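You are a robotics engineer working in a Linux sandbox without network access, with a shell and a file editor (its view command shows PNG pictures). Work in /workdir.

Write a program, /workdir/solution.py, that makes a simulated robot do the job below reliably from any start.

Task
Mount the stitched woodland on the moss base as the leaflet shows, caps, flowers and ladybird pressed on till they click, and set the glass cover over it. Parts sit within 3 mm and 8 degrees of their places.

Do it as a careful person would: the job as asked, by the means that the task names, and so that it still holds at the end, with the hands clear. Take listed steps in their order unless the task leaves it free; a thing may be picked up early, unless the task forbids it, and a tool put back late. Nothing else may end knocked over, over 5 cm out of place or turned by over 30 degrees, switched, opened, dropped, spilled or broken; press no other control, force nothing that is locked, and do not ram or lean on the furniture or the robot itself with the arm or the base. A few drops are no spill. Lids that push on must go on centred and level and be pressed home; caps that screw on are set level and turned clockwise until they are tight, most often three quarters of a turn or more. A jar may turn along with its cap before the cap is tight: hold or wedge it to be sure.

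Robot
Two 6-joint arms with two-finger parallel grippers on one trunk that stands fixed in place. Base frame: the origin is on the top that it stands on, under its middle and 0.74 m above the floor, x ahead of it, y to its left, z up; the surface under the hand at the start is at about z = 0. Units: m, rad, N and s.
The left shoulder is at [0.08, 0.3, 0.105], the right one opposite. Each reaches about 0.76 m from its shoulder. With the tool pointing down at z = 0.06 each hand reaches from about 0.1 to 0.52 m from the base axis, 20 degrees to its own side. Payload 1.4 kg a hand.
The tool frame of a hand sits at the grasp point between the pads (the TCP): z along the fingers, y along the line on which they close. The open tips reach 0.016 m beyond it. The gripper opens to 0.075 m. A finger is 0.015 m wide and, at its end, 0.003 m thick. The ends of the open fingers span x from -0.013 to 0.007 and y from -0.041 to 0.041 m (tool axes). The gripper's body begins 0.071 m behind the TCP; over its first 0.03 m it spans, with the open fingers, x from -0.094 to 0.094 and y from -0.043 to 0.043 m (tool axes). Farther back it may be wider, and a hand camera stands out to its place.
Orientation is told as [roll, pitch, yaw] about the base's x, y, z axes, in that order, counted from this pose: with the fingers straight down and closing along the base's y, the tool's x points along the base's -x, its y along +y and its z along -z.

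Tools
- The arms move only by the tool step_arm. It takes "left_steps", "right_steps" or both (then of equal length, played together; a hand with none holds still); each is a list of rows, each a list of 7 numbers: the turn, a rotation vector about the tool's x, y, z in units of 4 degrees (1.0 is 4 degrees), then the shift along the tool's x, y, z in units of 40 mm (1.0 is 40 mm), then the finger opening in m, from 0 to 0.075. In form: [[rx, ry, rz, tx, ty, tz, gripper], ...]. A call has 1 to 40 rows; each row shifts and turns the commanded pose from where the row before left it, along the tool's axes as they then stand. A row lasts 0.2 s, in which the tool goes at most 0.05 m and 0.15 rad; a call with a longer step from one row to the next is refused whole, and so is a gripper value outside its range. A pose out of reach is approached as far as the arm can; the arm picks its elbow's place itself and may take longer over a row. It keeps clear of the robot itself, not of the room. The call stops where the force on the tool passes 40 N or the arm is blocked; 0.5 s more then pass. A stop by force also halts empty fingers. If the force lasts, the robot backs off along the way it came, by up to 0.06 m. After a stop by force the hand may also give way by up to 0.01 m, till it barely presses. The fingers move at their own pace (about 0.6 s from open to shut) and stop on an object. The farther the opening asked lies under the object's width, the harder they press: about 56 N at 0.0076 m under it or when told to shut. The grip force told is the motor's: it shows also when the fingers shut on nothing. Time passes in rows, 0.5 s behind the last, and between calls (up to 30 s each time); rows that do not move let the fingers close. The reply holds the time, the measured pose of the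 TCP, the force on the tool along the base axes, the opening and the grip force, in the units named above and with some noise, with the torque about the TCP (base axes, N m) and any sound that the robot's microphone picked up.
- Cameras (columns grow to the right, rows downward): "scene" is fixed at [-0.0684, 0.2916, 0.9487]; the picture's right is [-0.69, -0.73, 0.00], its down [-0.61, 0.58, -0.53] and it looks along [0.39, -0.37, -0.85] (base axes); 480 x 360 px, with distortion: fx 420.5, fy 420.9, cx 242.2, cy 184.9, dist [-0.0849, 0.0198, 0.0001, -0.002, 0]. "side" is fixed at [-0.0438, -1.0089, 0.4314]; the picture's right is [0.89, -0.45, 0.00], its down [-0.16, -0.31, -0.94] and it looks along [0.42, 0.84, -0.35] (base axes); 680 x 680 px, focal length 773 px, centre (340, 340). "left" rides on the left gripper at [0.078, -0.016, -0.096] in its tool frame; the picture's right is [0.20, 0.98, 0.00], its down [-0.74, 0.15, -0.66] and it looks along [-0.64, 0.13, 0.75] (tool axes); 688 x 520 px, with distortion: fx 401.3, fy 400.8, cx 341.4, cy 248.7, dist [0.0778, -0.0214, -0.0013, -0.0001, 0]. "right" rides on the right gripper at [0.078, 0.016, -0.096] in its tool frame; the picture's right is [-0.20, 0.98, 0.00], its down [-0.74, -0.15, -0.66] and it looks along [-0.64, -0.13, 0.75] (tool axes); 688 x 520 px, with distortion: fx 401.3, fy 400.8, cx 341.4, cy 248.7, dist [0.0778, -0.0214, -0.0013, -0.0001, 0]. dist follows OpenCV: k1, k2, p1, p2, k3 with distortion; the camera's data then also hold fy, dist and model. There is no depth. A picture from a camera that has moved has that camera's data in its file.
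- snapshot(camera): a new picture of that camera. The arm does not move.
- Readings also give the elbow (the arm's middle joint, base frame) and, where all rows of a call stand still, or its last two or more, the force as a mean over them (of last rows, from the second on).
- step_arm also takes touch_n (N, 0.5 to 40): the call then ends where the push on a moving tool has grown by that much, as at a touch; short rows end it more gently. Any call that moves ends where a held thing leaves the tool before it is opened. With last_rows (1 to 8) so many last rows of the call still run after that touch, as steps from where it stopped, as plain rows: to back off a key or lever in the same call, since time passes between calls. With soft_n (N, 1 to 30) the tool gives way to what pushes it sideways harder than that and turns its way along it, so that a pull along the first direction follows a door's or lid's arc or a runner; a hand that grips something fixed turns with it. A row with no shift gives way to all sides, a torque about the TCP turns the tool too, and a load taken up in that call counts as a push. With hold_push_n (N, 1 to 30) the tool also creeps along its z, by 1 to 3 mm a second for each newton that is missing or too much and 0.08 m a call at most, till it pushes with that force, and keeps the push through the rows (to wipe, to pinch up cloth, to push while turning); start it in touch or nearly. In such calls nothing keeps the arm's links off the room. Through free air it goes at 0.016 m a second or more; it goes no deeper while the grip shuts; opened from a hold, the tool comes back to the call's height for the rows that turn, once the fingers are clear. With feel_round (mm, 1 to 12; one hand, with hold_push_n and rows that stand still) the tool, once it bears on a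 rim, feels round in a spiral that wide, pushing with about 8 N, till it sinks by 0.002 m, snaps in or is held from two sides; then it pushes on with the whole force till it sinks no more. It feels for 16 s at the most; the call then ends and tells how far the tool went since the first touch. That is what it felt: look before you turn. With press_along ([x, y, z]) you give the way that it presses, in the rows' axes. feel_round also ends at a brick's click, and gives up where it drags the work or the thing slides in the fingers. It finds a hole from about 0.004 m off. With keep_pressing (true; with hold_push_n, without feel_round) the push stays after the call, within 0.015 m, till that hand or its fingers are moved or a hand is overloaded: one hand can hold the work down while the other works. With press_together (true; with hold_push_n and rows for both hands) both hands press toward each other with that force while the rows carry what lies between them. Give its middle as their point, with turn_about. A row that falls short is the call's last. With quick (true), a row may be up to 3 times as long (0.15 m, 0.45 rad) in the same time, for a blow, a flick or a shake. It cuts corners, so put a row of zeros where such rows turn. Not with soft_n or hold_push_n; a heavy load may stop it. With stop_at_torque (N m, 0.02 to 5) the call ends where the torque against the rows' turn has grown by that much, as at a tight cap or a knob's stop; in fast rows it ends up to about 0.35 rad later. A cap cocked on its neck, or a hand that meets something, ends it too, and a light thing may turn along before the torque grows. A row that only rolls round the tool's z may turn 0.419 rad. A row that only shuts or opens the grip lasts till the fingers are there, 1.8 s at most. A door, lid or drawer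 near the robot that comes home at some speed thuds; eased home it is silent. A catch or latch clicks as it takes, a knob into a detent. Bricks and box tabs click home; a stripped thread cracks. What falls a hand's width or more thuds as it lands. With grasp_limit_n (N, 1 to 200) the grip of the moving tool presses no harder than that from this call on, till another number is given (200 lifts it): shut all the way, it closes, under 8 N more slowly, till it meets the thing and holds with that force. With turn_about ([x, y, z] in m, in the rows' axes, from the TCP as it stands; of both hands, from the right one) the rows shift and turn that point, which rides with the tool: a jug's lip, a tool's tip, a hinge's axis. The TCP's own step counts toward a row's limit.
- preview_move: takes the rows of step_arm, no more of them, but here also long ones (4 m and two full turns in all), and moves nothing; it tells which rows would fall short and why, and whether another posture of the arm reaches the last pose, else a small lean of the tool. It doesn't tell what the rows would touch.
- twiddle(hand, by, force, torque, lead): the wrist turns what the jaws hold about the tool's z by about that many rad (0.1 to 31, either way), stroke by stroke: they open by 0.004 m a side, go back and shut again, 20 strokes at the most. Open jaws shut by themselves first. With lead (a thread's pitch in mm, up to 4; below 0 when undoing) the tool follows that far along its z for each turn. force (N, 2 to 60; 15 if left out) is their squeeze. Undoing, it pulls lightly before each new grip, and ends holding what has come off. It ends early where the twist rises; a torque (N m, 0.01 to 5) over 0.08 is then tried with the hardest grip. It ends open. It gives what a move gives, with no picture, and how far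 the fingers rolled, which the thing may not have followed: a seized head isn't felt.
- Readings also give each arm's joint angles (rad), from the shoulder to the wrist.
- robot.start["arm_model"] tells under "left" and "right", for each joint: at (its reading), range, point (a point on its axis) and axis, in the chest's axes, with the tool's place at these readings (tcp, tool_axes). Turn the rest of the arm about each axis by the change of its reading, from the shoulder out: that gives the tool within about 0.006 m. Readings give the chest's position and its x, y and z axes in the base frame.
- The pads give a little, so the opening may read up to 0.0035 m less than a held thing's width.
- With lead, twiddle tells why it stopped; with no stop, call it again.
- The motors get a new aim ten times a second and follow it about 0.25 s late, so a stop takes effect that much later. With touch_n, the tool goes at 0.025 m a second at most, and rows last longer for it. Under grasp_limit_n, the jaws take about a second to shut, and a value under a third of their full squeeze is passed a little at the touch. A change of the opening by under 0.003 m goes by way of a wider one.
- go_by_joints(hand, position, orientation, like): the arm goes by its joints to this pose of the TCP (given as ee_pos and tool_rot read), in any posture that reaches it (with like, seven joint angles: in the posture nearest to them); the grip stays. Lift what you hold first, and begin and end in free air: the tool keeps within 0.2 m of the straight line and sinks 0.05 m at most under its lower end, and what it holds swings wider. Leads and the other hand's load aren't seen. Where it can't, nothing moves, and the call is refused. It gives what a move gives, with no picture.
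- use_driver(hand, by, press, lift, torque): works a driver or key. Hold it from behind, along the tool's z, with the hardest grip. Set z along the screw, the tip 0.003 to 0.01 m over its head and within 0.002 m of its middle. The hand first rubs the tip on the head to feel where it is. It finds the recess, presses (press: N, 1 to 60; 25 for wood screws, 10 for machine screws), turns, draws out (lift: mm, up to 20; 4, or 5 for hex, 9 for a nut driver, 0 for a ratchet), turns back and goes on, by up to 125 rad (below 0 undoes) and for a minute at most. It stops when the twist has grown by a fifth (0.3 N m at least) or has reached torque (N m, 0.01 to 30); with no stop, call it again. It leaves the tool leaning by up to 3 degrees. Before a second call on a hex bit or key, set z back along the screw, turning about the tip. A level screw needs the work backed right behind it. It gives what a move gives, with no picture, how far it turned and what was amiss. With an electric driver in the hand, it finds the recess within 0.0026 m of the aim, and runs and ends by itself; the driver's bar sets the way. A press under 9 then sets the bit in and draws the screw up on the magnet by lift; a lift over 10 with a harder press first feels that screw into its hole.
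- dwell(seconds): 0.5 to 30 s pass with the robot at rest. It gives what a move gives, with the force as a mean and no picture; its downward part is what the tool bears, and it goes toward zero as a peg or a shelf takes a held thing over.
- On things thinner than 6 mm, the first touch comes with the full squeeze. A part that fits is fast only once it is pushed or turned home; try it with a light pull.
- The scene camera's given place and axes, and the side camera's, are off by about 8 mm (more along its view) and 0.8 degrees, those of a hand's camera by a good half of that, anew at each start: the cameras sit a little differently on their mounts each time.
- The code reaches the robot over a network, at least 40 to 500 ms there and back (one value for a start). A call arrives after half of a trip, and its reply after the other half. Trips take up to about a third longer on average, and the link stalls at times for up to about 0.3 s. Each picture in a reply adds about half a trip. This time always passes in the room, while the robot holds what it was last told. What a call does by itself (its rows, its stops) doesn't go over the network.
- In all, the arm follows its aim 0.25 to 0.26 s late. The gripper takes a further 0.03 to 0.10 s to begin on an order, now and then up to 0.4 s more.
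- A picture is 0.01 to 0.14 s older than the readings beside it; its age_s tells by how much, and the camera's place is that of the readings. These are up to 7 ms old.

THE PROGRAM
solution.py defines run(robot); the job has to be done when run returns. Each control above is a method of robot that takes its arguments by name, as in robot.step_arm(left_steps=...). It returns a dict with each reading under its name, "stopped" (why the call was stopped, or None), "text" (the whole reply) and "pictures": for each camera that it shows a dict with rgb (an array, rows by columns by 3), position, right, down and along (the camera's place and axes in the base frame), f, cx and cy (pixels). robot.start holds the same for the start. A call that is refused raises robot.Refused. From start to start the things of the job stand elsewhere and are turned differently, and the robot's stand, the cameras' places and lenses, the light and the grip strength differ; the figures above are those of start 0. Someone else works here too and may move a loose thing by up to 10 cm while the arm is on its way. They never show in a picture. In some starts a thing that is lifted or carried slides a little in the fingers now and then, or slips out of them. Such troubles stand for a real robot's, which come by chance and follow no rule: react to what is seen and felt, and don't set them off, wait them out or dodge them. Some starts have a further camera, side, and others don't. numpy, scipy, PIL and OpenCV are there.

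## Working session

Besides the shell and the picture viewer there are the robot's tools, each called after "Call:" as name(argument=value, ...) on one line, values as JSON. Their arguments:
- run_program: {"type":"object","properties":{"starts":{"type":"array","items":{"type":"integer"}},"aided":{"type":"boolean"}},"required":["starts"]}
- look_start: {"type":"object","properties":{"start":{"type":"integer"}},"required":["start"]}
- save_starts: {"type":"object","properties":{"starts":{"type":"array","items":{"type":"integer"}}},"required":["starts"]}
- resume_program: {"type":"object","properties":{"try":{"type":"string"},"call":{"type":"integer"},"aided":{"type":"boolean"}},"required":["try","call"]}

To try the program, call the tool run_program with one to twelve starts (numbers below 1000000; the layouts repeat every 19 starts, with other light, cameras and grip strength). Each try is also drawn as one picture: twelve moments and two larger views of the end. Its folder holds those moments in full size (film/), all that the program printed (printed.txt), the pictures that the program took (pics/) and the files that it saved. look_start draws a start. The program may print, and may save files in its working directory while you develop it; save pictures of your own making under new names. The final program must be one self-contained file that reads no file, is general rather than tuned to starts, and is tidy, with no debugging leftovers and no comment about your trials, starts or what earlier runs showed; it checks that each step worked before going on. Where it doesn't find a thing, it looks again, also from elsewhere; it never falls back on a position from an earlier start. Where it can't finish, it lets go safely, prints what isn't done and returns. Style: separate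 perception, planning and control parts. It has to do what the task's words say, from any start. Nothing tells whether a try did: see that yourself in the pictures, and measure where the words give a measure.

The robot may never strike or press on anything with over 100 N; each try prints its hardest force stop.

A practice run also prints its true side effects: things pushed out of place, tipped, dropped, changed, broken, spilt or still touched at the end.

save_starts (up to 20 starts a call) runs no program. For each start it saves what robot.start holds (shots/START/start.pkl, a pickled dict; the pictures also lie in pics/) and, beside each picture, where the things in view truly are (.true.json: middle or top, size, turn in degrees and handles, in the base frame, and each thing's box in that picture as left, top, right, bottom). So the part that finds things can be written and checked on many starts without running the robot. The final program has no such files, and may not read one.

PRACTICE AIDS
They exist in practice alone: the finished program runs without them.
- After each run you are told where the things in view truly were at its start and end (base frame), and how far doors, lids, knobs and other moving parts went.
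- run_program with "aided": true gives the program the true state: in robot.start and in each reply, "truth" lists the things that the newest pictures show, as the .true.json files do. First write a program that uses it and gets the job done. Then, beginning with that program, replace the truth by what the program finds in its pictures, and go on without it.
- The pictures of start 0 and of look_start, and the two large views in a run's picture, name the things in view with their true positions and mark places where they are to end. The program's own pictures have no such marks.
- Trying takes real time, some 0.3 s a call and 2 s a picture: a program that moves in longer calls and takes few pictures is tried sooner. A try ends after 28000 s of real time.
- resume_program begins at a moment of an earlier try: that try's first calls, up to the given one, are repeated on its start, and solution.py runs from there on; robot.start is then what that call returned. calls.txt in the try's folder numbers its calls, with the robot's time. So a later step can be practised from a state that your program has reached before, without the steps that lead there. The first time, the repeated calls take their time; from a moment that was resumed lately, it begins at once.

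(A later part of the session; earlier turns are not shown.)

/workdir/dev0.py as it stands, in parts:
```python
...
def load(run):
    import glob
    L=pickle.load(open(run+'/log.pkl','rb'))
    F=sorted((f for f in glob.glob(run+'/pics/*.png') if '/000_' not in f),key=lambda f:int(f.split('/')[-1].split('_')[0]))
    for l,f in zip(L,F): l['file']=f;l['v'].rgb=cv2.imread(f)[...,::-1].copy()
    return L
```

```bash
cd /workdir && cat src/62_grips.py src/70_arm.py
```

```text
# =============================================================================================
# Planning: grips, and how a part gets from where it lies to its seat
# =============================================================================================

GRIP_PITCHES = DEG * np.r_[-160, -140, -125, -110:111:10, 125, 140, 160, 180]
HANDOVER_COST, SET_DOWN_COST = 4.0, 3.0
FINGER_CORNERS = MM * np.array([[x, y, 16] for x in (-3.5, 6.5) for y in (0, 3)])


@dataclass(eq=False)
class Grip:
    """A way of holding a shape."""
    pose: np.ndarray                 # the tool's pose in the shape's frame
    width: float
    cost: float = 0.0                # how poorly it holds
    mounting_cost: float = 0.0       # how poorly it serves to put the part in its seat


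@dataclass(eq=False)
class Reach:
    """How a hand takes or leaves a part in some grip at some place."""
    cost: float = np.inf
    tool: np.ndarray = None
    opening: float = FULL_OPENING


def grip_places(shape):
    """Where the pads may close on a shape: x, z, turn about z, width (mm, degrees), two costs."""
    top = shape.height / MM
    return {
        "acorn": [(0, 21.5, 0, 19.4, 0, 0), (0, 31, 0, 16.8, 0.6, 0), (0, 4, 0, 8, 0.3, np.inf)],
        "stalk": [(0, z, 0, 13.3, 0.01 * (top - z), 0) for z in np.arange(top - 14, 30, -16)]
                 + [(0, 15, 0, 17, 0.5, 1), (0, 4, 0, 8, 0.5, np.inf)],
        "stem": [(0, z, 0, 9.8, 0, 0) for z in {28, top - 25}]
                + [(0, top - 14, 0, 13.2, 0.5, 0), (0, 4, 0, 8, 0.5, np.inf)],
        "fern": [(0, z, 0, 4.6, 0.004 * z, 0) for z in (38, 50, top - 18)]
                + [(0, z, 90, 20, 0, 0) for z in (16, 19.5)]
                + [(0, 18, 0, 12, 0, 0), (0, 3, 0, 5, 0.3, np.inf)],
        "snail": [(-2.5, 27, a, 13.4, 0, 0) for a in (0, 180)]
                 + [(0, 4.5, a, 14 if a % 180 else 5, 0.3, np.inf) for a in (0, 90, 180, 270)]
                 + [(-2.2, 28, a, 19, 1.0, 1.0) for a in (90, 270)],
        "cap": [(0, 7, 0, 2 * shape.corners[:, 0].max() / MM, 0, 0)],
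        "flower": [(0, 11, 0, 28.6, 0, 0), (0, 4, 0, 22, 1.5, 1.0)],
        "ladybird": [(0, 7, 0, 18, 0, 0)],
        "cover": [(0, 168, 0, 27, 0, 0)],
    }[shape.kind]


@lru_cache(maxsize=None)
def grips_of(shape):
    """The grips in which the pads close on the intended place and nothing else is in the way."""
    grips, radii = [], shape.balls[:, 3]
    depth = 5 * MM if shape.kind == "cover" else 11 * MM
    for (x, z, spin, width, *costs), pitch in itertools.product(grip_places(shape), GRIP_PITCHES):
        pose = (shift(MM * np.array([x, 0, z])) @ turn_z(spin * DEG) @ turn_y(pitch) @ TOOL_DOWN
                @ shift(-Z * depth))
        across, side, along = apply(inverse(pose), shape.balls[:, :3]).T
        between = (along < 0.016) & (across < 0.008) & (across > along - 0.02)
        body = hand_balls(0, width * MM + 2 * MM)
        if np.all((abs(side) + radii)[between] < (width / 2 + 1.8) * MM) \
                and shape.gaps(placed(pose, body[body[:, 2] < -0.03])).min() > 0:
            grips.append(Grip(pose, width * MM, *costs))
    return grips


def spins_of(shape, loose=False):
    """The turns about its own axis that leave a shape as it is.

    With loose, also those that closing fingers undo.
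    """
    if shape.is_round:
        return turn_z(np.arange(24) * np.pi / 12)
    slack = np.array([0, -7, 7, -14, 14] if loose else [0]) * DEG
    return turn_z(np.r_[slack, slack + np.pi] if shape.kind == "fern" else slack)


def approach_of(shape):
    """The step along the fingers from a grip to where they are clear of the shape."""
    return -Z * min(0.032, shape.height + 6 * MM)


def entry_of(shape):
    """How far above its seat a shape begins to engage."""
    return MM * (12 if shape.has_peg else {"ladybird": 4, "cover": 16}.get(shape.kind, 7))


def nearest_alike(shape, seat, pose):
    """Of the poses in which the shape looks as it does at the seat, the one nearest to the pose."""
    if shape.is_round:
        upright = turn_onto(pose[:3, 2], seat[:3, 2]) @ pose
        return seat @ turn_z(heading(inverse(seat) @ upright))
    return max(seat @ spins_of(shape), key=lambda alike: alike[:3, 0] @ pose[:3, 0])


def lift_of(shape):
    """The step up from its seat to where a shape is clear."""
    return Z * (0.145 if shape.kind == "cover" else 0.026 if shape.has_peg else 0.018)


def plan_reaches(scene, hand, part, pose, grips, ignore=()):
    """For each grip, the best way of taking or leaving the part at the pose."""
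    shape, space = part.shape, Space(scene, hand, [part, *ignore], other=None)
    spins = spins_of(shape, loose=pose is part.pose)
    askew = 0 if shape.is_round else 4 * abs(spins[:, 1, 0])
    foot = scene.ground_distance(apply(pose, shape.corners)).min()
    foot = foot if abs(foot) < 8 * MM else 0

    # Finger tips that would meet the ground take the part less deeply.
    tools = pose @ spins @ np.array([grip.pose for grip in grips])[:, None]
    backs = np.zeros(tools.shape[:2])
    for grip, some, back in zip(grips, tools, backs):
        corners = FINGER_CORNERS + Y * (grip.width / 2 + 4 * MM)
        heights = scene.ground_distance(apply(some, np.vstack([corners, corners * [1, -1, 1]])))
        back[:] = np.maximum(foot - heights.min(1), 0) / np.maximum(-some[:, 2, 2], 0.1)
    tools = tools @ shift(-Z * backs[..., None])
    stages = [tools @ shift(share * approach_of(shape)) for share in (0, 0.5, 1)]
    postures = space.postures(np.stack(stages + [shift(lift_of(shape)) @ tools], 2))
    costs = (np.arccos(-tools[..., 2, 2].clip(-1, 1)) ** 2 * 0.8 + (backs / (2.5 * MM)) ** 2 + askew
             + 0.08 / np.maximum(joint_room(postures).min(-1), 1e-6))
    reaches = [Reach() for _ in grips]
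    for k, grip in enumerate(grips):
        valid = np.flatnonzero((costs[k] < 9) & (backs[k] < 3.6 * MM) & (tools[k, :, 2, 2] < 0.1))
        if len(valid):
            q = postures[k, valid]
            balls = replace(hand, load=None, opening=grip.width + 7 * MM).balls(q)
            doubt = 0.04 * (norm(balls[..., :3] - balls[..., :1, :3], axis=-1) - grip.width).clip(0)
            gaps = (space.gaps(balls, 4 * MM - foot) - doubt).min(-1)
            gap = np.minimum(gaps, self_gap(hand.side, q)).min(1)
            total = costs[k, valid] + grip.cost + 4 * MM / np.maximum(gap, 1e-6)
            j = total.argmin()
            if gap[j] > MM:
                reaches[k] = Reach(total[j], tools[k, valid[j]],
                                   grip.width + 6 * MM + min(gap[j], 7 * MM))
    return reaches


def costs_of(reaches):
    return np.array([reach.cost for reach in reaches])


def pairing_costs(shape, side, grip):
    """For one hand's grip, how awkward each grip and spin of the other hand is at the same time."""
    grips, spins = grips_of(shape), spins_of(shape)
    first = placed(grip.pose, hand_balls(side, grip.width + 6 * MM))
    costs = np.full((len(grips), len(spins)), np.inf)
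    for k, second in enumerate(grips):
        tools = spins @ second.pose
        apart = tools[:, :3, 2] @ grip.pose[:3, 2] < 0.2
        if shape.is_round:
            apart[1::2] = False
        if apart.any():
            balls = np.vstack([hand_balls(-side, second.width)[:2 * len(FINGER_BALLS)],
                               hand_balls(-side, second.width + 0.016)])
            doubt = 0.2 * np.maximum(-balls[:, 2] - 0.01, 0)
            gap = np.maximum((ball_gaps(placed(tools[apart], balls), first) - doubt).min(1), 1e-6)
            costs[k, apart] = np.where(gap > 3 * MM, second.cost + 0.01 / gap, np.inf)
    return costs


def plan_meeting(scene, giver, offset, rng):
    """A posture of the giver, in mid-air, at which the other tool can be at the offset from its own."""
    taker = replace(scene.other(giver), opening=FULL_OPENING)
    count = 6000
    tools = (shift(rng.uniform([0.2, -0.15, 0.14], [0.5, 0.15, 0.38], (count, 3)))
             @ turn_z(rng.uniform(-np.pi, np.pi, count)) @ turn_y(np.arccos(rng.uniform(-1, 1, count)))
             @ turn_z(rng.uniform(-np.pi, np.pi, count)))[:, None]
    spaces = Space(scene, giver, other=None), Space(scene, taker, other=None)
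    stages = shift([0 * Z, -0.035 * Z])
    giving, taking = spaces[0].postures(tools @ stages), spaces[1].postures(tools @ offset @ stages)
    room = np.minimum(joint_room(giving), joint_room(taking)).min(1)
    for k in np.argsort(-room)[:60]:
        if room[k] > 0.1 and spaces[0].clearance(giving[k]).min() > TRAVEL_GAP \
                and spaces[1].clearance(taking[k]).min() > TRAVEL_GAP:
            return giving[k, 0]
    return None


def free_spots(scene, part, rest, hands, rng, shun=None):
    """Resting poses on the table, clear of other things and handy for the hands, best first."""
    count = 800
    spots = (shift(rng.uniform([0.12, -0.7, 0], [0.55, 0.7, 0], (count, 3)))
             @ turn_z(rng.uniform(-np.pi, np.pi, count)) @ rest)
    places = apply(spots, part.shape.middle)
    room = np.minimum(
        Space(scene, hands[0], [part], other=None).gaps(placed(spots, part.shape.balls), np.inf).min(1),
        scene.table_room(apply(spots, part.shape.corners[::3])).min(1))
    cost = np.max([abs(norm((places - swivel_point(hand.side))[:, :2], axis=1) - 0.3)
                   for hand in hands], 0) - 5 * np.minimum(room, 0.035)
    if shun is not None:
        cost -= 3 * np.minimum(norm(places - shun, axis=1), 0.12 + part.shape.height)
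    order = np.argsort(cost)
    return spots[order[room[order] > 0.012]]


@dataclass
class Route:
    """The first stage of a part's way: who takes it how, and what is done with it then."""
    cost: float = np.inf
    hand: Hand = None
    grip: Grip = None
    pick: Reach = None
    spot: np.ndarray = None          # where it is set down, if so
    takers: list = None              # the grips in which the other hand may take it over, if so


class RoutePlanner:
    """Finds the cheapest way to bring a part from where it is, held or not, to its seat."""

    def __init__(self, scene, part, rng, ignore=()):
        self.scene, self.part, self.rng, self.ignore = scene, part, rng, ignore
        self.grips, self.best = grips_of(part.shape), Route()
        self.mounting = lru_cache(self.mounting)

    def costs(self, hand, pose, grips):
        return costs_of(plan_reaches(self.scene, hand, self.part, pose, grips, self.ignore))

    def mounting(self, hand, grip=None):
        grips = [grip] if grip else self.grips
        return (self.costs(hand, self.scene.seat(self.part), grips)
                + [grip.mounting_cost for grip in grips])

    def offer(self, route, cost, **details):
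        if route.cost + cost < self.best.cost:
            self.best = replace(route, cost=route.cost + cost, **details)

    def beginnings(self):
        """The ways in which a hand has, or can get, hold of the part, cheapest first."""
        part, routes = self.part, []
        for hand in self.scene.hands.values():
            if hand.load is part:
                return [Route(0.0, hand, replace(hand.grip, pose=inverse(hand.hold), cost=0.0))]
        for hand in self.scene.hands.values():
            picks = plan_reaches(self.scene, hand, part, part.pose, self.grips, self.ignore)
            routes += [Route(pick.cost + self.rng.uniform(0, 0.5 * part.failures), hand, grip, pick)
                       for grip, pick in zip(self.grips, picks) if pick.cost < np.inf]
        return sorted(routes, key=lambda route: route.cost)

    def plan(self):
        routes = self.beginnings()
        for route in routes:
            self.offer(route, self.mounting(route.hand)[self.grips.index(route.grip)] if route.pick
                       else self.mounting(route.hand, route.grip)[0])
        distinct = {(route.hand, route.grip.width, round(route.grip.pose[2, 0])): route
                    for route in routes[::-1]}
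        for route in sorted(distinct.values(), key=lambda route: route.cost)[:6]:
            self.try_set_down(route)
            self.try_handover(route)
        return self.best

    def try_set_down(self, route):
        """Offers to stand the part on the table, to be taken anew by either hand."""
        shape = self.part.shape
        detour = SET_DOWN_COST + 60 * shape.height * shape.has_peg
        if shape.has_peg and shape.height > 0.05:
            return
        for hand in self.scene.hands.values():
            if route.cost + detour < self.best.cost - 1 > self.mounting(hand).min() + detour:
                for spot in free_spots(self.scene, self.part, np.eye(4), [route.hand, hand],
                                       self.rng)[:3 if shape.is_round else 8]:
                    down = self.costs(route.hand, spot, [route.grip])[0]
                    if down < np.inf:
                        onward = self.costs(hand, spot, self.grips) + self.mounting(hand)
                        self.offer(route, detour + down / 2 + onward.min(), spot=spot)

    def try_handover(self, route):
        """Offers to pass the part to the other hand, which mounts it or passes it back."""
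        shape, hand, other = self.part.shape, route.hand, self.scene.other(route.hand)
        if shape.kind == "cover" or route.cost + HANDOVER_COST + 1 > self.best.cost:
            return
        taking = pairing_costs(shape, hand.side, route.grip)
        onward = self.mounting(other).copy()
        if (taking.min(1) + onward).min() > HANDOVER_COST + 2:
            for k in np.argsort(taking.min(1))[:14]:
                back = pairing_costs(shape, other.side, self.grips[k]).min(1) + self.mounting(hand)
                onward[k] = min(onward[k], HANDOVER_COST + back.min())
        totals = HANDOVER_COST + taking + onward[:, None]
        order = [np.unravel_index(k, totals.shape) for k in np.argsort(totals, None)[:12]]
        self.offer(route, totals.min(), takers=[
            replace(self.grips[k], pose=spins_of(shape)[spin] @ self.grips[k].pose)
            for k, spin in order if totals[k, spin] < np.inf])

    def plan_aside(self, shun):
        """The cheapest way to put the part, resting as it does, down well away from a point."""
        part = self.part
        rest = min(part.shape.rests, key=lambda rest: abs(rest[2, 2] - part.pose[2, 2])
                   + 0.1 * abs(rest[2, 1] - part.pose[2, 1]))
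        for route in self.beginnings()[:4]:
            for spot in free_spots(self.scene, part, rest, [route.hand], self.rng, shun)[:4]:
                self.offer(route, self.costs(route.hand, spot, [route.grip])[0], spot=spot)
        return self.best


# =============================================================================================
# Control: moving the arms
# =============================================================================================

class Arm:
    """Moves one arm and keeps its Hand in the scene up to date.

    The joints are soft and have friction: each trails its aim by a dead band, and presses in
    proportion to how far the aim lies beyond that.
    """

    TRAIL_FORTH = np.array([4.2, 16, 10, 9, 11, 10]) * MM
    TRAIL_BACK = np.array([-4.5, -21, -17, -10, -11, -10]) * MM
    JERK = np.array([1.2, 4, 4, 2, 2.5]) * MM                        # the least a joint can move
    GEAR_PLAY = np.array([0.48, 0.05, 0.035, 0.045, 0.07, 0.13])     # as shares of the trail
    STIFFNESS = np.array([80, 80, 80, 10, 10, 10])                   # N m per rad

    def __init__(self, robot, hand):
        self.robot, self.hand, self.name, self.side = robot, hand, hand.name, hand.side
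        self.aim = self.motors = self.read_motors(robot.start)
        self.fingers = float(np.clip(robot.start[f"{self.name}_width"], 0, FULL_OPENING))
        self.aim_known = False
        self.note(robot.start)

    def read_motors(self, reply):
        roll, pitch, yaw = reply[f"{self.name}_tool_rot"]
        return backward(self.side, shift(reply[f"{self.name}_ee_pos"])
                        @ turn_z(yaw) @ turn_y(pitch) @ turn_x(roll) @ TOOL_DOWN)

    def note(self, reply):
        self.reply = reply
        self.motors = self.read_motors(reply)
        if reply.get("stopped"):
            self.aim, self.aim_known = self.motors, False
        self.hand.q = self.motors - self.GEAR_PLAY * self.trail
        self.hand.opening = reply[f"{self.name}_width"]

    @property
    def trail(self):
        return np.clip(self.aim - self.motors, 1.5 * self.TRAIL_BACK, 1.5 * self.TRAIL_FORTH)

    def steps(self, aims):
        """The turn and the shift of the tool from each aim to the next."""
        tools = forward(self.side, aims)
        return np.array([np.r_[turn_vector(step), step[:3, 3]]
                         for step in inverse(tools[:-1]) @ tools[1:]])

    def lengths(self, aims):
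        steps = self.steps(aims)
        return np.maximum(norm(steps[:, :3], axis=1) / 3, norm(steps[:, 3:], axis=1))

    def send(self, aims, **options):
        """Plays joint aims, one a row.  Raises Trouble if the robot stops or falls short."""
        aims = np.vstack([self.aim, *aims])
        aims = np.vstack([np.linspace(a, b, 2 + int(length / 0.045))[1:]
                          for a, b, length in zip(aims, aims[1:], self.lengths(aims))])
        for first in range(0, len(aims), 40):
            some = np.vstack([self.aim, aims[first:first + 40]])
            rows = self.steps(some) / np.repeat([4 * DEG, 0.04], 3)
            options[f"{self.name}_steps"] = [[*row, self.fingers] for row in rows.tolist()]
            reply = self.robot.step_arm(**options)
            self.aim = some[-1]
            self.note(reply)
            if reply.get("stopped"):
                raise Trouble(reply["stopped"])
            if f"{self.name} hand out of reach" in reply["text"]:
                self.aim, self.aim_known = self.motors, False
                raise Trouble(f"the {self.name} hand fell short of its aim")

    def fix_aim(self):
        """Gives the arm an absolute aim where it stands, as rows only ever change the aim."""
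        q, side = np.clip(self.motors, JOINT_LOW + 0.02, JOINT_HIGH - 0.02), self.side
        tool = forward(side, q)
        r = tool @ TOOL_DOWN
        angles = [np.arctan2(r[2, 1], r[2, 2]), -np.arcsin(r[2, 0]), np.arctan2(r[1, 0], r[0, 0])]
        like = [-side * q[0], q[1], 0, q[2], q[3], side * q[4] + np.pi / 2, -side * q[5]]
        with suppress(self.robot.Refused):
            reply = self.robot.go_by_joints(hand=self.name, position=tool[:3, 3].tolist(),
                                            orientation=list(map(float, angles)),
                                            like=list(map(float, like)))
            self.aim, self.aim_known = q, True
            self.note(reply)

    def ramp(self, start, end, pace):
        """Joint aims from start to end, eased, no row being longer than the pace (m)."""
        count = 2 + int(12 * self.lengths(np.linspace(start, end, 13)).max() / pace)
        speeds = np.r_[1, [2] * (count - 2), 1, 0.3]
        return list(start + (end - start) * (np.cumsum(speeds) / speeds.sum())[:, None])

    def ahead(self, move):
        """How far the aim must lead each joint for it to make the move."""
        lead = np.where(move > 0, self.TRAIL_FORTH, self.TRAIL_BACK)
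        return np.where(abs(move) > 1.5 * MM, lead, 0.7 * self.trail)

    def follow(self, corners):
        """Goes by way of the joint angles, and comes to rest at the last."""
        corners = [self.aim, *corners]
        corners[-1] = corners[-1] + 0.7 * self.ahead(corners[-1] - corners[-2])
        pace = 0.04 if self.hand.load is None else 0.028
        self.send([aim for a, b in zip(corners, corners[1:]) for aim in self.ramp(a, b, pace)]
                  + 3 * corners[-1:])

    def glide(self, *tools, pace=6 * MM, force=(0, 0, 0)):
        """Moves the tool straight to each pose; at the last it may push with the force (N)."""
        poses = [self.hand.tool]
        for tool in tools:
            start = poses[-1]
            swing, way = turn_vector(inverse(start) @ tool), tool[:3, 3] - start[:3, 3]
            count = 2 + int(max(norm(way), norm(swing) / 6) / pace)
            poses += [shift(way * share) @ start @ turn(swing * share)
                      for share in np.linspace(0, 1, count + 1)[1:]]
        path = self.hand.kinematics.motors(np.array(poses))
        if np.isnan(path).any() or joint_room(path[-1]) < 0.015:
            raise Trouble(f"out of the {self.name} hand's reach")
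        lead = self.ahead(np.diff(path, axis=0) * count)
        aims = [self.motors + 0.8 * lead[0], *(path[1:] + lead * (1 + self.GEAR_PLAY))]
        push = jacobian(self.side, path[-1], 0.011 * Z).T @ force / self.STIFFNESS
        rising = np.linspace(0, 1, 2 + int(norm(force) / 5))[1:, None]
        self.send([*aims, *(aims[-1] + push * rising)])

    def settle(self, tool, point, tolerance):
        """Trims the arm until a point that rides with the tool is where the pose puts it.

        The height counts less, and each try uses the few joints that promise the best result.
        """
        weights = np.array([1, 1, 0.45])
        for _ in range(7):
            miss = weights * (apply(tool, point) - apply(self.hand.tool, point))
            if norm(miss) < tolerance:
                return
            slopes, choices = weights[:, None] * jacobian(self.side, self.hand.q, point), []
            for used in itertools.product((0, 1), repeat=5):
                some = slopes[:, :5] * used
                move = np.linalg.solve(some.T @ some + 0.04 ** 2 * np.eye(5), some.T @ miss)
                left = np.r_[miss - some @ move, 0.04 * move, norm(some, axis=0) * self.JERK]
                choices.append((norm(left), np.r_[move, 0]))
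            move = min(choices[1:], key=lambda choice: choice[0])[1]
            lead = np.where(move > 0, np.maximum(self.trail, 0.8 * self.TRAIL_FORTH),
                            np.minimum(self.trail, 0.8 * self.TRAIL_BACK))
            taut = np.where(move == 0, self.motors + 0.9 * self.trail, self.motors + lead)
            self.send([taut, taut + move / 2, taut + move, taut + move])

    def relax(self):
        """Takes the tension out of the arm, so that it stays put when it lets go."""
        self.send(np.linspace(self.aim, self.motors, 4)[1:])

    def set_fingers(self, opening):
        opening = float(np.clip(opening, 0, FULL_OPENING))
        if opening != self.fingers:
            self.fingers = opening
            self.send([self.aim])

    def look(self):
        picture = self.robot.snapshot(camera=self.name)["pictures"][self.name]
        view = View(self.name, picture, self.hand.opening, self.hand.balance)
        self.motors = view.q
        self.hand.q = view.q = view.q - self.GEAR_PLAY * self.trail
        view.pose = self.hand.tool @ self.hand.kinematics.mount
        return view


class Arms:
    """Both arms, which make way for each other."""

    def __init__(self, robot, scene, rng):
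        self.scene, self.rng = scene, rng
        self.of = {hand: Arm(robot, hand) for hand in scene.hands.values()}

    def __iter__(self):
        return iter(self.of.values())

    def other(self, arm):
        return self.of[self.scene.other(arm.hand)]

    def travel(self, arm, goal, ignore=()):
        """Goes to the joint angles by a free way."""
        space = Space(self.scene, arm.hand, ignore)
        if not arm.aim_known and space.clearance(arm.hand.q[None])[0] > 5 * MM:
            arm.fix_aim()
        arm.follow(plan_path(space, goal, self.rng))

    def park(self, arm, swivel=0.8):
        self.travel(arm, np.array([swivel * arm.side, -0.3, 1.35, 1.3, 0, 0]))

    def go(self, arm, goal, ignore=()):
        """Travels, first sending the other arm aside if it is in the way."""
        other, balls = self.other(arm), arm.hand.balls(goal)
        for swivel in (0.8, 1.5):
            if ball_gaps(balls, other.hand.balls(other.hand.q)).min() > 2 * TRAVEL_GAP:
                with suppress(NoWay):
                    return self.travel(arm, goal, ignore)
            self.park(other, swivel)
        return self.travel(arm, goal, ignore)

    def aim_camera(self, arm, targets, liking, distances, ignore=()):
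        """Brings the camera to where it sees the target points; False if it cannot."""
        space = Space(self.scene, arm.hand)
        for q in itertools.islice(plan_looks(space, targets, liking, self.rng, distances, ignore), 3):
            with suppress(NoWay):
                self.travel(arm, q)
                return True
        return False
```

```bash
cd /workdir && cat src/75_watching.py src/80_skills.py src/90_job.py; cat dev0.py fake.py build.py sub.py
```

```text
# =============================================================================================
# Control: looking for things with the hands' cameras
# =============================================================================================

# Postures of the left arm, high over everything, in which its camera covers the table.
SURVEY = np.array([(swivel, *rest) for swivels, rest in (
    ((0.75, 1.5), (-0.12, 1.44, 1.45, 0, 0)),
    ((1.35, 0.6, -0.15, -0.9), (0.03, 1.28, 1.45, -0.7, -1.65)),
    ((0, -0.75), (-0.12, 1.44, 1.45, 0, 0)),
    ((-1.3, -0.55, 0.2, 0.95), (-0.08, 1.45, 1.42, 0.85, 1.7))) for swivel in swivels])


def liking_for(elevation, others):
    """Rates lines of sight: short, near the elevation, and across the other ones."""
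    def liking(lines):
        alike = abs(unit(lines) @ unit(np.reshape(others, (-1, 3))).T) ** 3
        return (-4 * norm(lines, axis=1) - 1.5 * abs(np.arcsin(unit(lines)[:, 2]) - elevation)
                - alike.max(1, initial=0) - 0.2 * alike.sum(1))
    return liking


class Watcher:
    """Keeps the scene true to what the cameras see."""

    def __init__(self, scene, arms):
        self.scene, self.arms = scene, arms
        self.moss = None

    def survey(self):
        """Calibrates the arms and finds everything."""
        scene, views, tips = self.scene, [], []
        scene.set_clutter(unknown_clutter())
        for arm in self.arms:
            arm.follow([arm.aim - [0, 0.5, 0.05, 0, 0, 0]])
            tips.append(arm.look())
            self.arms.park(arm)
            tips.append(arm.look())
        for arm in self.arms:
            arm.set_fingers(0)
            own = list(self.sweep(arm))
            arm.hand.balance = colour_balance([view.rgb for view in own])
            for view in own:
                view.balance = arm.hand.balance
            views += own
        self.calibrate(views, tips)
        scene.holder = find_holder(views)
        scene.set_clutter(np.maximum(map_clutter(views), 0.19))
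        self.seek(scene.parts, views)
        scene.set_clutter(map_clutter(views))

    def sweep(self, arm):
        for q in SURVEY * [arm.side, 1, 1, 1, arm.side, arm.side]:
            self.arms.go(arm, q)
            yield arm.look()

    def calibrate(self, views, tips):
        """Looks at the empty base from many sides and fits the errors of both arms."""
        near = guess_place(views, BASE, BASE_HEIGHT, BASE_RADIUS)
        if near is None:
            raise Trouble("the moss base is not in sight")
        calibration = Calibration()
        for view in views:
            calibration.add(view, near)
        for arm in self.arms:
            arm.set_fingers(FULL_OPENING)
            lines = []
            while len(lines) < (6 if calibration.sightings(arm.name) >= 5 else 12) and \
                    self.arms.aim_camera(arm, near[None], liking_for(0.9, lines), (0.2, 0.6)):
                views.append(arm.look())
                tips.append(views[-1])
                calibration.add(views[-1], near)
                lines.append(views[-1].eye - near)
            arm.set_fingers(0)
            self.arms.park(arm)
        if not all(map(calibration.sightings, SIDES)):
            raise Trouble("the sockets of the moss base are not in sight")
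        calibration.finish(tips)
        self.scene.base, self.moss = calibration.base, learn_moss(calibration)
        for arm in self.arms:
            arm.hand.kinematics = calibration.arms[arm.name]
        for view in views:
            view.shed()

    def look_at(self, point, views, distances=(0.2, 0.6)):
        """A new view of the point, from another side than the views; None if there is none."""
        lines = [view.eye - point for view in views if view.material_at(view.project(point)) != ROBOT]
        for arm in sorted(self.arms, key=lambda arm: norm(point - swivel_point(arm.side))):
            if arm.hand.load is None and self.arms.aim_camera(arm, point[None] + 0.02 * Z,
                                                              liking_for(1.0, lines), distances):
                return arm.look()
        return None

    def seek(self, parts, views, near=None, patience=14):
        """Looks about until the parts are found and seen from sides that differ enough."""
        scene, tried = self.scene, []
        while True:
            for part in parts:
                part.pose = None
            hints = find_parts(scene, parts, views) if views else []
            parts = [part for part in parts
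                     if part.pose is None or not is_well_seen(part, views)]
            if not parts or len(tried) >= patience:
                return
            hints += [part.middle for part in parts if part.pose is not None]
            for _ in range(1 if hints else 2):
                tried.append(next_place(scene, views, hints, tried, near))
                view = self.look_at(tried[-1], views)
                views += [view.shed()] if view else []

    def anchored(self, arm):
        """A view whose pose is corrected by the moss, and whether that could be done."""
        view = arm.look()
        view.pose = arm.hand.drift @ view.pose
        pose = match_moss(view, self.scene.base, self.moss)
        if pose is not None:
            view.pose, view.doubt = pose, 0.3
            arm.hand.drift = pose @ inverse(arm.hand.tool @ arm.hand.kinematics.mount)
        else:
            view.doubt = 4.0
        return view, pose is not None

    def post_observer(self, arm, part):
        """Brings the other arm's camera to where it sees the seat across this arm's line of sight."""
        seat, observer = self.scene.seat(part), self.arms.other(arm)
        targets = seat[:3, 3] + np.outer([0.014, 0.024, 0.036], Z)
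        own = apply(arm.hand.tool, arm.hand.kinematics.mount[:3, 3]) - seat[:3, 3]
        observer.set_fingers(0)
        observer.hand.drift = np.eye(4)
        self.arms.aim_camera(observer, targets, liking_for(0.55, own), (0.16, 0.55),
                             [part, self.scene.bearer(part)])

    def both_views(self, arm):
        """Anchored views of the base from the arm and from the observer."""
        views, anchored = zip(self.anchored(arm), self.anchored(self.arms.other(arm)))
        if not any(anchored):
            raise BaseMoved("the moss base is not where it was")
        return views

    def measure_load(self, arm, views):
        """Refits how the part lies in the hand."""
        hand, part = arm.hand, arm.hand.load
        tool = hand.drift @ hand.tool
        part.pose, score = fit_held(part.shape, views, tool, hand.hold)
        hand.hold = inverse(tool) @ part.pose
        return score


# =============================================================================================
# Control: handling the parts
# =============================================================================================

PADS = 0.011 * Z                     # where the fingers hold a part, in the tool's frame


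class Handler:
    """Picks parts up, passes them on and puts them down or in their seats."""

    def __init__(self, scene, arms, watcher, rng):
        self.scene, self.arms, self.watcher, self.rng = scene, arms, watcher, rng

    def close_on(self, arm, part, grip, tool):
        """Moves in from the waiting pose, shuts the fingers and checks what they hold."""
        hand = arm.hand
        arm.glide(tool @ shift(0.7 * approach_of(part.shape)), tool)
        arm.settle(tool, PADS, 1.3 * MM)
        arm.set_fingers(0)
        if not -4.2 * MM < hand.opening - grip.width < 5 * MM:
            arm.set_fingers(grip.width + 0.012)
            arm.glide(tool @ shift(approach_of(part.shape)))
            raise Lost(f"the {arm.name} hand did not get hold of the {part.name}")
        x, _, z = apply(inverse(hand.tool) @ tool, PADS) - PADS
        deeper = apply(inverse(tool) @ part.pose, part.shape.middle)[2] \
            - apply(inverse(grip.pose), part.shape.middle)[2]
        hand.load, hand.grip, hand.hold = part, grip, shift([x, 0, z + deeper]) @ inverse(grip.pose)

    def let_go(self, arm, opening):
        """Opens the fingers and draws them back from the part."""
        hand, part = arm.hand, arm.hand.load
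        arm.relax()
        arm.set_fingers(opening)
        part.pose, hand.load = hand.drift @ hand.tool @ hand.hold, None
        arm.glide(hand.tool @ shift(approach_of(part.shape)))

    def pick(self, arm, part, route):
        hand, shape = arm.hand, part.shape
        hand.drift = np.eye(4)
        arm.set_fingers(route.pick.opening)
        self.arms.go(arm, hand.kinematics.motors(route.pick.tool @ shift(approach_of(shape))))
        view = arm.look()
        seen = fit_pose(shape, [view], part.pose, NEARLY_KNOWN)
        if agreement(shape, [view], seen) < 0.35:
            raise Lost(f"the {part.name} is not where it was")
        move, part.pose = shift(apply(seen - part.pose, apply(inverse(part.pose) @ route.pick.tool, PADS))), seen
        self.close_on(arm, part, route.grip, move @ route.pick.tool)
        arm.glide(shift(lift_of(shape)) @ hand.tool, pace=0.012 if shape.kind == "cover" else 6 * MM)
        self.watcher.measure_load(arm, [arm.look()])

    def carry_over(self, arm, pose):
        """Carries the load to just over the pose; returns how it is to be left there."""
        hand, part = arm.hand, arm.hand.load
        reach, = plan_reaches(self.scene, hand, part, pose, [replace(hand.grip, pose=inverse(hand.hold))])
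        if reach.tool is None:
            raise Trouble(f"no room for the {arm.name} hand to put the {part.name} down")
        self.arms.go(arm, hand.kinematics.motors(shift(lift_of(part.shape)) @ reach.tool))
        return reach

    def set_down(self, arm, spot):
        part = arm.hand.load
        reach = self.carry_over(arm, spot)
        arm.glide(shift(4 * MM * Z) @ reach.tool, pace=8 * MM)
        arm.glide(shift(-3 * MM * Z) @ reach.tool, pace=3 * MM)
        self.let_go(arm, reach.opening)
        view = arm.look()
        part.pose = fit_pose(part.shape, [view], spot, NEARLY_KNOWN)
        if agreement(part.shape, [view], part.pose) < 0.35:
            raise Lost(f"the {part.name} did not stay as it was put down")

    def hand_over(self, giver, grips):
        taker, part = self.arms.other(giver), giver.hand.load
        for grip in grips:
            meeting = plan_meeting(self.scene, giver.hand, giver.hand.hold @ grip.pose, self.rng)
            if meeting is not None:
                break
        else:
            raise Trouble(f"the hands cannot meet at the {part.name}")
        giver.hand.drift = taker.hand.drift = np.eye(4)
        self.arms.go(giver, meeting)
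        taker.set_fingers(grip.width + 0.016)
        self.watcher.measure_load(giver, [giver.look()])
        self.arms.travel(taker, taker.hand.kinematics.motors(part.pose @ grip.pose @ shift(-0.035 * Z)))
        part.pose = fit_pose(part.shape, [taker.look()], part.pose, NEARLY_KNOWN)
        self.close_on(taker, part, grip, part.pose @ grip.pose)
        self.let_go(giver, giver.hand.opening + 9 * MM)
        self.watcher.measure_load(taker, [taker.look()])

    def tool_for(self, arm, height):
        """The tool pose that puts the load upright at the height over its seat."""
        hand, part = arm.hand, arm.hand.load
        goal = nearest_alike(part.shape, self.scene.seat(part), hand.drift @ hand.tool @ hand.hold)
        return inverse(hand.drift) @ goal @ shift(Z * height) @ inverse(hand.hold)

    def offset(self, arm):
        """Where the load's foot is in the frame of its seat."""
        hand = arm.hand
        return (inverse(self.scene.seat(hand.load)) @ hand.drift @ hand.tool @ hand.hold)[:3, 3]

    def measure(self, arm):
        views, bearer = self.watcher.both_views(arm), self.scene.bearer(arm.hand.load)
        if bearer:
            bearer.pose = fit_pose(bearer.shape, views, bearer.pose, SEATED, reaches=(3, 2))
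        self.watcher.measure_load(arm, views)

    def mount(self, arm):
        hand, part = arm.hand, arm.hand.load
        entry = entry_of(part.shape)
        reach = self.carry_over(arm, self.scene.seat(part))
        self.watcher.post_observer(arm, part)
        self.measure(arm)
        for _ in range(4):
            arm.glide(self.tool_for(arm, entry + 4 * MM))
            self.measure(arm)
            arm.settle(self.tool_for(arm, entry + 2.5 * MM), hand.hold[:3, 3], 0.7 * MM)
            arm.glide(self.tool_for(arm, entry - 7 * MM), pace=3 * MM)
            if self.offset(arm)[2] < entry - 3 * MM:
                arm.glide(self.tool_for(arm, 0), pace=3 * MM, force=-15 * Z)
            self.measure(arm)
            if norm(self.offset(arm)) < 2 * MM:
                break
        else:
            arm.glide(self.tool_for(arm, lift_of(part.shape)[2]))
            raise Trouble(f"the {part.name} did not go home")
        self.let_go(arm, reach.opening)
        self.check_seated(part, self.watcher.both_views(arm))

    def check_seated(self, part, views):
        part.pose = fit_pose(part.shape, views, part.pose, NEARLY_KNOWN)
        seat = nearest_alike(part.shape, self.scene.seat(part), part.pose)
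        part.mounted = (agreement(part.shape, views, part.pose) > 0.3
                        and norm(part.middle - apply(seat, part.shape.middle)) < 3 * MM
                        and norm(turn_vector(inverse(seat) @ part.pose)) < 8 * DEG)
        if not part.mounted:
            raise Lost(f"the {part.name} does not sit in its place")


# =============================================================================================
# The job
# =============================================================================================

class Job:
    MOST_FAILURES = 6

    def __init__(self, robot):
        self.scene, self.rng = Scene(), np.random.default_rng(0)
        self.arms = Arms(robot, self.scene, self.rng)
        self.watcher = Watcher(self.scene, self.arms)
        self.handler = Handler(self.scene, self.arms, self.watcher, self.rng)

    def follow(self, part, route):
        """Does the next stage of the route."""
        arm = self.arms.of[route.hand]
        if route.pick:
            self.handler.pick(arm, part, route)
        elif route.takers:
            self.handler.hand_over(arm, route.takers)
        elif route.spot is not None:
            self.handler.set_down(arm, route.spot)
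        else:
            self.handler.mount(arm)

    def clear_way(self, part):
        """Puts aside a loose part that keeps the hands from this one."""
        loose = sorted((other for other in self.scene.resting()
                        if other is not part and not other.mounted),
                       key=lambda other: ball_gaps(placed(other.pose, other.shape.balls),
                                                   np.r_[part.middle, 0][None]).min())[:4]
        for blockers in [[other] for other in loose] + [loose[:2], loose]:
            if RoutePlanner(self.scene, part, self.rng, blockers).plan().hand:
                for blocker in blockers:
                    route = RoutePlanner(self.scene, blocker, self.rng).plan_aside(part.middle)
                    if route.hand:
                        self.follow(blocker, route)
                        return self.follow(blocker, replace(route, pick=None))
        raise Trouble(f"no hand can bring the {part.name} to its place")

    def recover(self, part, trouble):
        for arm in self.arms:
            hand = arm.hand
            if hand.load and hand.opening < max(hand.grip.width - 0.012, 0.5 * MM):
                hand.load = None
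                trouble = Lost()
        if isinstance(trouble, Lost) and part in self.scene.resting():
            self.watcher.seek([part], [], part.middle)

    def mount(self, part):
        while not part.mounted and part.pose is not None and part.failures < self.MOST_FAILURES:
            try:
                route = RoutePlanner(self.scene, part, self.rng).plan()
                if route.hand:
                    self.follow(part, route)
                else:
                    self.clear_way(part)
            except Trouble as trouble:
                print(f"Trying again: {trouble}.")
                part.failures += 1
                self.recover(part, trouble)


import sys,os,re,pickle,time;sys.path.insert(0,'/workdir')
from sol import *
np.set_printoptions(precision=3,suppress=True,linewidth=200)
def one_thread():
    import ctypes
        d=ctypes.CDLL(l)
        for f in ('scipy_openblas_set_num_threads64_','scipy_openblas_set_num_threads','openblas_set_num_threads'):
            if hasattr(d,f): getattr(d,f)(1)
    cv2.setNumThreads(1)
one_thread()
def startno(): return int(re.search(r'start(\d+)',os.getcwd()).group(1))
def rule_clutter(sy,floor=0.):
    x=CLUTTER_CORNER[0]+np.arange(CLUTTER_CELLS[0])[:,None]*.01;y=CLUTTER_CORNER[1]+np.arange(CLUTTER_CELLS[1])[None]*.01
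    h=np.zeros(CLUTTER_CELLS[:2])+floor
    h=np.where((y<sy-.18)&(y>sy-.59),np.clip((x-.515)*1.45,floor,.26),h)
    h=np.where(((y>sy+.22)|(y<sy-.84))&(x>.13),.2,h)
    return np.where(x>.74,.45,h)
class Log:
    def __init__(s,robot): s.robot=robot;s.L=[];s.Refused=robot.Refused;s.start=robot.start;s.truth=robot.start.get('truth');s.n=0
    def __getattr__(s,k):
        def f(**a):
            s.n+=1;r=getattr(s.robot,k)(**a)
            if r.get('truth'): s.truth=r['truth']
            return r
        return f
    def add(s,v,tag,**k):
        import copy;v=copy.copy(v);v.rgb=None;s.L.append(dict(v=v,tag=tag,n=s.n,truth=s.truth,**k));pickle.dump(s.L,open('log.pkl','wb'))
def load(run):
    import glob
    L=pickle.load(open(run+'/log.pkl','rb'))
    F=sorted((f for f in glob.glob(run+'/pics/*.png') if '/000_' not in f),key=lambda f:int(f.split('/')[-1].split('_')[0]))
    for l,f in zip(L,F): l['file']=f;l['v'].rgb=cv2.imread(f)[...,::-1].copy()
    return L
"""kinematic stand-in for the robot, to catch crashes early"""
from sol import *
class Fake:
    class Refused(Exception): pass
    def __init__(s):
        s.T={h:forward(k,np.array([0,.433,1.33,1.386,0,0])) for h,k in SIDES.items()};s.g={h:.075 for h in SIDES};s.start=s.rep();s.rows=0
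    def rep(s):
        from scipy.spatial.transform import Rotation as Rot
        r={'stopped':None,'text':''}
        for h in SIDES: r[h+'_ee_pos']=s.T[h][:3,3].copy();r[h+'_tool_rot']=Rot.from_matrix((s.T[h]@TOOL_DOWN)[:3,:3]).as_euler('xyz');r[h+'_width']=s.g[h]
        return r
    def step_arm(s,**k):
        for h in SIDES:
            for r in k.get(h+'_steps',[]):
                r=np.array(r);assert norm(r[:3])*4*DEG<=.15 and norm(r[3:6])*.04<=.05,r
                s.T[h]=s.T[h]@shift(r[3:6]*.04)@turn(r[:3]*4*DEG);s.g[h]=r[6];s.rows+=1
        return s.rep()
    def go_by_joints(s,**k): return s.rep()
    def dwell(s,**k): return s.rep()
    def snapshot(s,camera):
        T=s.T[camera]@CAMERA_MOUNT[SIDES[camera]]
        return {'pictures':{camera:dict(rgb=np.zeros((520,688,3),np.uint8),position=T[:3,3],right=T[:3,0],down=T[:3,1],along=T[:3,2],f=401,cx=341,cy=248)}}
import glob,sys
s=''.join(open(f).read() for f in sorted(glob.glob('/workdir/src/*.py')))
open('/workdir/sol.py','w').write(s)
if 'final' in sys.argv: open('/workdir/solution.py','w').write(s.rstrip()+'\n')
def sub(f,*pairs):
    f=f if '/' in f else '/workdir/src/'+f;s=open(f).read()
    for p in pairs:
        assert p[0] in s,(f,p[0])
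        if len(p)==2: s=s.replace(*p)
        else: a=s.index(p[0]);b=s.index(p[1],a) if p[1] else len(s);s=s[:a]+p[2]+s[b:]
    open(f,'w').write(s)
```

```bash
cd /workdir && cat truth.py; python3 - <<'E'
import json,glob
f=sorted(glob.glob('shots/1/pics/*scene.true.json'))[0]
d=json.load(open(f))
for t in (d if isinstance(d,list) else d.get('things',d)): print(t)
E
cat t_route.py; cat t_find.py; cat solution.py | head -40; ls runs | tail -20
```

```text
import json,glob,sys
def things(i):
    T={}
    for f in glob.glob(f'shots/{i}/pics/*.true.json'):
        for t in json.load(open(f))['things']:
            T[(t['name'],tuple(t['centre']))]=t
    return list(T.values())
if __name__=='__main__':
    from collections import defaultdict
    D=defaultdict(list)
    for i in range(19):
        for t in things(i): D[(t['name'],tuple(t['size']))].append((i,t))
    for k in sorted(D):
        print(k)
        print('   ',' '.join(f"{i}:({t['centre'][0]*1000:.0f},{t['centre'][1]*1000:.0f},{t['foot_top_z'][0]*1000:.0f}|{t['yaw']:.0f}{'' if t['tilt']==0 else ',T%d'%t['tilt']})" for i,t in D[k]))
    print({k for v in D.values() for i,t in v for k in t})
{'name': 'moss base', 'centre': [0.313, 0.246, 0.017], 'size': [0.212, 0.212, 0.034], 'yaw': 90.0, 'tilt': 0, 'foot_top_z': [0.0, 0.034], 'box': [166, 187, 244, 239]}
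{'name': 'stitched snail', 'centre': [0.17, 0.505, 0.018], 'size': [0.04, 0.014, 0.036], 'yaw': -15.0, 'tilt': 0, 'foot_top_z': [0.0, 0.037]}
{'name': 'stitched acorn', 'centre': [0.19, 0.614, 0.01], 'size': [0.02, 0.02, 0.042], 'yaw': -55.0, 'tilt': 90, 'foot_top_z': [-0.004, 0.023]}
{'name': 'stitched acorn', 'centre': [0.128, 0.561, 0.021], 'size': [0.02, 0.02, 0.042], 'yaw': 148.0, 'tilt': 0, 'foot_top_z': [0.0, 0.042], 'box': [83, 182, 88, 193]}
{'name': 'tall fern', 'centre': [0.48, 0.442, 0.05], 'size': [0.033, 0.012, 0.099], 'yaw': -123.0, 'tilt': 0, 'foot_top_z': [0.0, 0.099], 'box': [203, 140, 208, 168]}
{'name': 'short fern', 'centre': [0.475, 0.25, 0.005], 'size': [0.033, 0.012, 0.081], 'yaw': -162.0, 'tilt': 93, 'foot_top_z': [-0.003, 0.013], 'box': [234, 186, 260, 194]}
{'name': 'short toadstool stalk', 'centre': [0.484, 0.497, 0.008], 'size': [0.017, 0.017, 0.045], 'yaw': 89.0, 'tilt': 95, 'foot_top_z': [-0.005, 0.02], 'box': [190, 155, 201, 161]}
{'name': 'medium toadstool stalk', 'centre': [0.105, 0.687, 0.033], 'size': [0.017, 0.017, 0.065], 'yaw': 99.0, 'tilt': 0, 'foot_top_z': [0.0, 0.065]}
{'name': 'tall toadstool stalk', 'centre': [0.421, 0.59, 0.05], 'size': [0.017, 0.017, 0.087], 'yaw': -90.0, 'tilt': 0, 'foot_top_z': [0.006, 0.093], 'box': [160, 132, 166, 154]}
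{'name': 'short flower stem', 'centre': [0.442, 0.378, 0.027], 'size': [0.014, 0.014, 0.053], 'yaw': -77.0, 'tilt': 0, 'foot_top_z': [0.0, 0.053], 'box': [207, 163, 212, 179]}
{'name': 'tall flower stem', 'centre': [0.421, 0.52, 0.046], 'size': [0.014, 0.014, 0.079], 'yaw': -90.0, 'tilt': 0, 'foot_top_z': [0.006, 0.085], 'box': [173, 141, 178, 161]}
{'name': 'glass cover', 'centre': [0.187, -0.105, 0.091], 'size': [0.19, 0.19, 0.181], 'yaw': -106.0, 'tilt': 0, 'foot_top_z': [0.0, 0.181], 'box': [222, 244, 318, 353]}
{'name': 'toadstool cap', 'centre': [0.232, 0.081, 0.009], 'size': [0.034, 0.034, 0.018], 'yaw': 109.0, 'tilt': 0, 'foot_top_z': [0.0, 0.018], 'box': [216, 250, 231, 264]}
{'name': 'toadstool cap', 'centre': [0.509, -0.016, 0.01], 'size': [0.042, 0.042, 0.02], 'yaw': -108.0, 'tilt': 0, 'foot_top_z': [0.0, 0.02], 'box': [317, 217, 334, 231]}
{'name': 'toadstool cap', 'centre': [0.146, 0.159, 0.014], 'size': [0.052, 0.052, 0.027], 'yaw': -25.0, 'tilt': 0, 'foot_top_z': [0.0, 0.027], 'box': [164, 248, 186, 268]}
{'name': 'flower head', 'centre': [0.297, 0.52, 0.027], 'size': [0.03, 0.03, 0.017], 'yaw': 150.0, 'tilt': 0, 'foot_top_z': [0.018, 0.035], 'box': [138, 168, 149, 175]}
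from dev0 import *
def getscene(n):
    d=pickle.load(open('/workdir/tmp/scene%d.pkl'%n,'rb'));S=Scene();S.base=d['base'];S.holder=d['holder'];H=d['H'];H[:25]=0;H=np.minimum(H,leaflet_slope(H>0));H[93:]=.45;S.set_clutter(H)
    for h in SIDES: S.hands[h].kinematics=d['arms'][h];S.hands[h].q=np.array([.7*SIDES[h],-.3,1.35,1.3,0,0])
    for p,k in zip(S.parts,KIT): p.pose=d['poses'].get(p.name);p.shape=k.shape
    return S
KIT=make_kit()
def gs(g): return '%d/%d/%d'%(g.width/MM,apply(g.pose,Z*.011)[2]/MM+.5,np.round(np.arctan2(g.pose[2,0],-g.pose[2,2])/DEG))
if __name__=='__main__':
  for n in map(int,sys.argv[1:]):
    S=getscene(n);rng=np.random.default_rng(0);t=time.process_time();print(n,end=': ')
    for p in S.parts:
        if p.pose is not None:
            P=RoutePlanner(S,p,rng);r=P.plan()
            if r.cost==np.inf: print('\n ',p.name,'INF',np.array([P.costs(h,x,P.grips).min() for x in(p.pose,S.seat(p)) for h in S.hands.values()]).round(1),p.middle.round(2),'alone %.1f'%RoutePlanner(S,p,rng,S.parts[S.parts.index(p):]).plan().cost,end='; ')
            elif r.cost>4: print(p.name,r.hand.name[0],'hand' if r.takers else 'set' if r.spot is not None else '',gs(r.grip),'%.1f'%r.cost,end='; ')
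        p.pose=S.seat(p)
    print('cpu %.0f'%(time.process_time()-t))
from dev0 import *
import truth
CC=pickle.load(open('CC.pkl','rb'));OUT={}
for run,C in CC.items():
    n=int(run.split('start')[1])
    if sys.argv[1:] and str(n) not in sys.argv: continue
    b=C.truth;W=C.base@inverse(shift([*b['centre'][:2],.034])@turn_z((b['yaw']-.4)*DEG));T=truth.things(n)
    V=[v for v in C.views if v.opening<.004];t=[time.process_time()]
    for v in V: v.rgb=cv2.imread(v.file)[...,::-1].copy();v.size=np.array([688,520])
    bal={h:colour_balance([v.rgb for v in V if v.hand==h]) for h in SIDES}
    for v in V: v.balance=bal[v.hand];v.segments;v.rgb=None
    S=Scene();S.base=C.base;t+=[time.process_time()]
    for h in SIDES: S.hands[h].kinematics=C.arms[h]
    S.holder=find_holder(V);H=map_clutter(V);t+=[time.process_time()]
    find_parts(S,S.parts,V);t+=[time.process_time()]
    sy=[t for t in T if t['name']=='tall toadstool stalk'][0]['centre'][1];hh=inverse(W)@S.holder
    print(n,np.diff(t).round(),'holder',((hh[:2,3]-[.337,sy-.035])/MM).round(),(heading(hh)/DEG).round(1),end=' | ');E=[]
    for p in S.parts:
        if p.pose is None: print(p.name,'MISSING',end='; ');continue
        e=min([(norm(apply(inverse(W),p.middle)-t['centre'])/MM) for t in T if abs(t['size'][2]-p.shape.height)<.0012]+[999])
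        if e<15: E.append(e)
        if p.score<.8 or e>5 and p.name not in('ladybird','blue flower'): print(p.name,'%.2f %.0fmm'%(p.score,e),end='; ')
    print('med %.1f %.2f'%(np.median(E),np.median([p.score for p in S.parts if p.pose is not None])))
    pickle.dump(dict(base=S.base,holder=S.holder,H=H,arms=C.arms,poses={p.name:p.pose for p in S.parts},scores={p.name:getattr(p,'score',0) for p in S.parts}),open('tmp/scene%d.pkl'%n,'wb'))
import sys;sys.path.insert(0,'/workdir')
from dev0 import *
def run(robot):
    robot=Log(robot);n=startno();CC=pickle.load(open('/workdir/CC.pkl','rb'));C=CC['runs/006_start%d'%n]
    rng=np.random.default_rng(n);S=Scene();S.base=C.base
    for h in SIDES: S.hands[h].kinematics=C.arms[h]
    A={h:Arm(robot,S,h,rng) for h in SIDES}
    b=C.truth;W=C.base@inverse(shift([*b['centre'][:2],.034])@turn_z((b['yaw']-.4)*DEG))
    os.chdir('/workdir');import truth;T=truth.things(n)
    if n==0: lb=load('runs/011_start0')[31]['v'].on_level([[492,73]],.007)[0]
    os.chdir(HERE)
    sy=[t for t in T if t['name']=='tall toadstool stalk'][0]['centre'][1]
    S.set_clutter(rule_clutter(sy,.02));S.holder=shift([.325,sy-.005,0]);S.holder_size=np.array([.23,.29])
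    for t in T:
        if t['name']=='moss base': continue
        c=apply(W,np.array(t['centre']));z0,z1=t['foot_top_z'];r=max(t['size'][:2])/2
        B=np.array([[0,0,z,r] for z in np.linspace(z0,max(z0,z1-r*.6),5)])
        if r>.05: B=np.array([[0,0,z,.1] for z in (0,.03,.075)]+[[0,0,.17,.025]]+[[.05*np.cos(a),.05*np.sin(a),.11,.045] for a in np.arange(8)*np.pi/4])
        p=Part(t['name'],Shape(B),shift([c[0],c[1],0]));p.c=c;p.t=t;S.parts.append(p)
    rest=lambda s:np.array([.7*s,-.3,1.35,1.3,0,0])
    for a in A.values():
        a.send(a.ramp(a.aim,a.aim-[0,.45,.1,0,0,0],.03));a.set_grip(0);a.travel(rest(a.side))
    if n==1:
        a=A['left'];R=[]
        while len(R)<300:
            q=rng.uniform([-2.5,-1,1.6,-.3,-1.45,-2],[2.5,1,3.0,1.5,1.45,2])
            if joint_room(q)<.03 or not(-.02<self_gap(1,q)<.07 or len(R)%4==0): continue
            Q=np.linspace(a.aim,q,41);tools=forward(1,Q)
            rows=[[*map(float, turn_vector(step) / (4 * DEG)), *map(float, step[:3, 3] / 0.04),0.] for step in inverse(tools[:-1]) @ tools[1:]]
            try: r=robot.preview_move(left_steps=rows)
            except Exception as e: r={'text':str(e)}
            R.append((Q,r['text']))
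        pickle.dump(R,open('prev.pkl','wb'));return
    cover=[p for p in S.parts if p.name=='glass cover'][0]
    def upd():
        robot.snapshot(camera='scene')
        for t in robot.truth:
            if t['name']=='glass cover': cover.c=apply(W,np.array(t['centre']));cover.pose=shift(cover.c*[1,1,0])
    def looks(name,c,els,dist):
        a=A['left' if c[1]>0 else 'right'];done=[]
006_start13
006_start14
006_start16
006_start18
006_start3
006_start5
006_start6
006_start7
007_start2
007_start7
008_start3
008_start7
009_start7
010_start7
011_start0
011_start1
011_start5
012_start0
012_start1
012_start5
```

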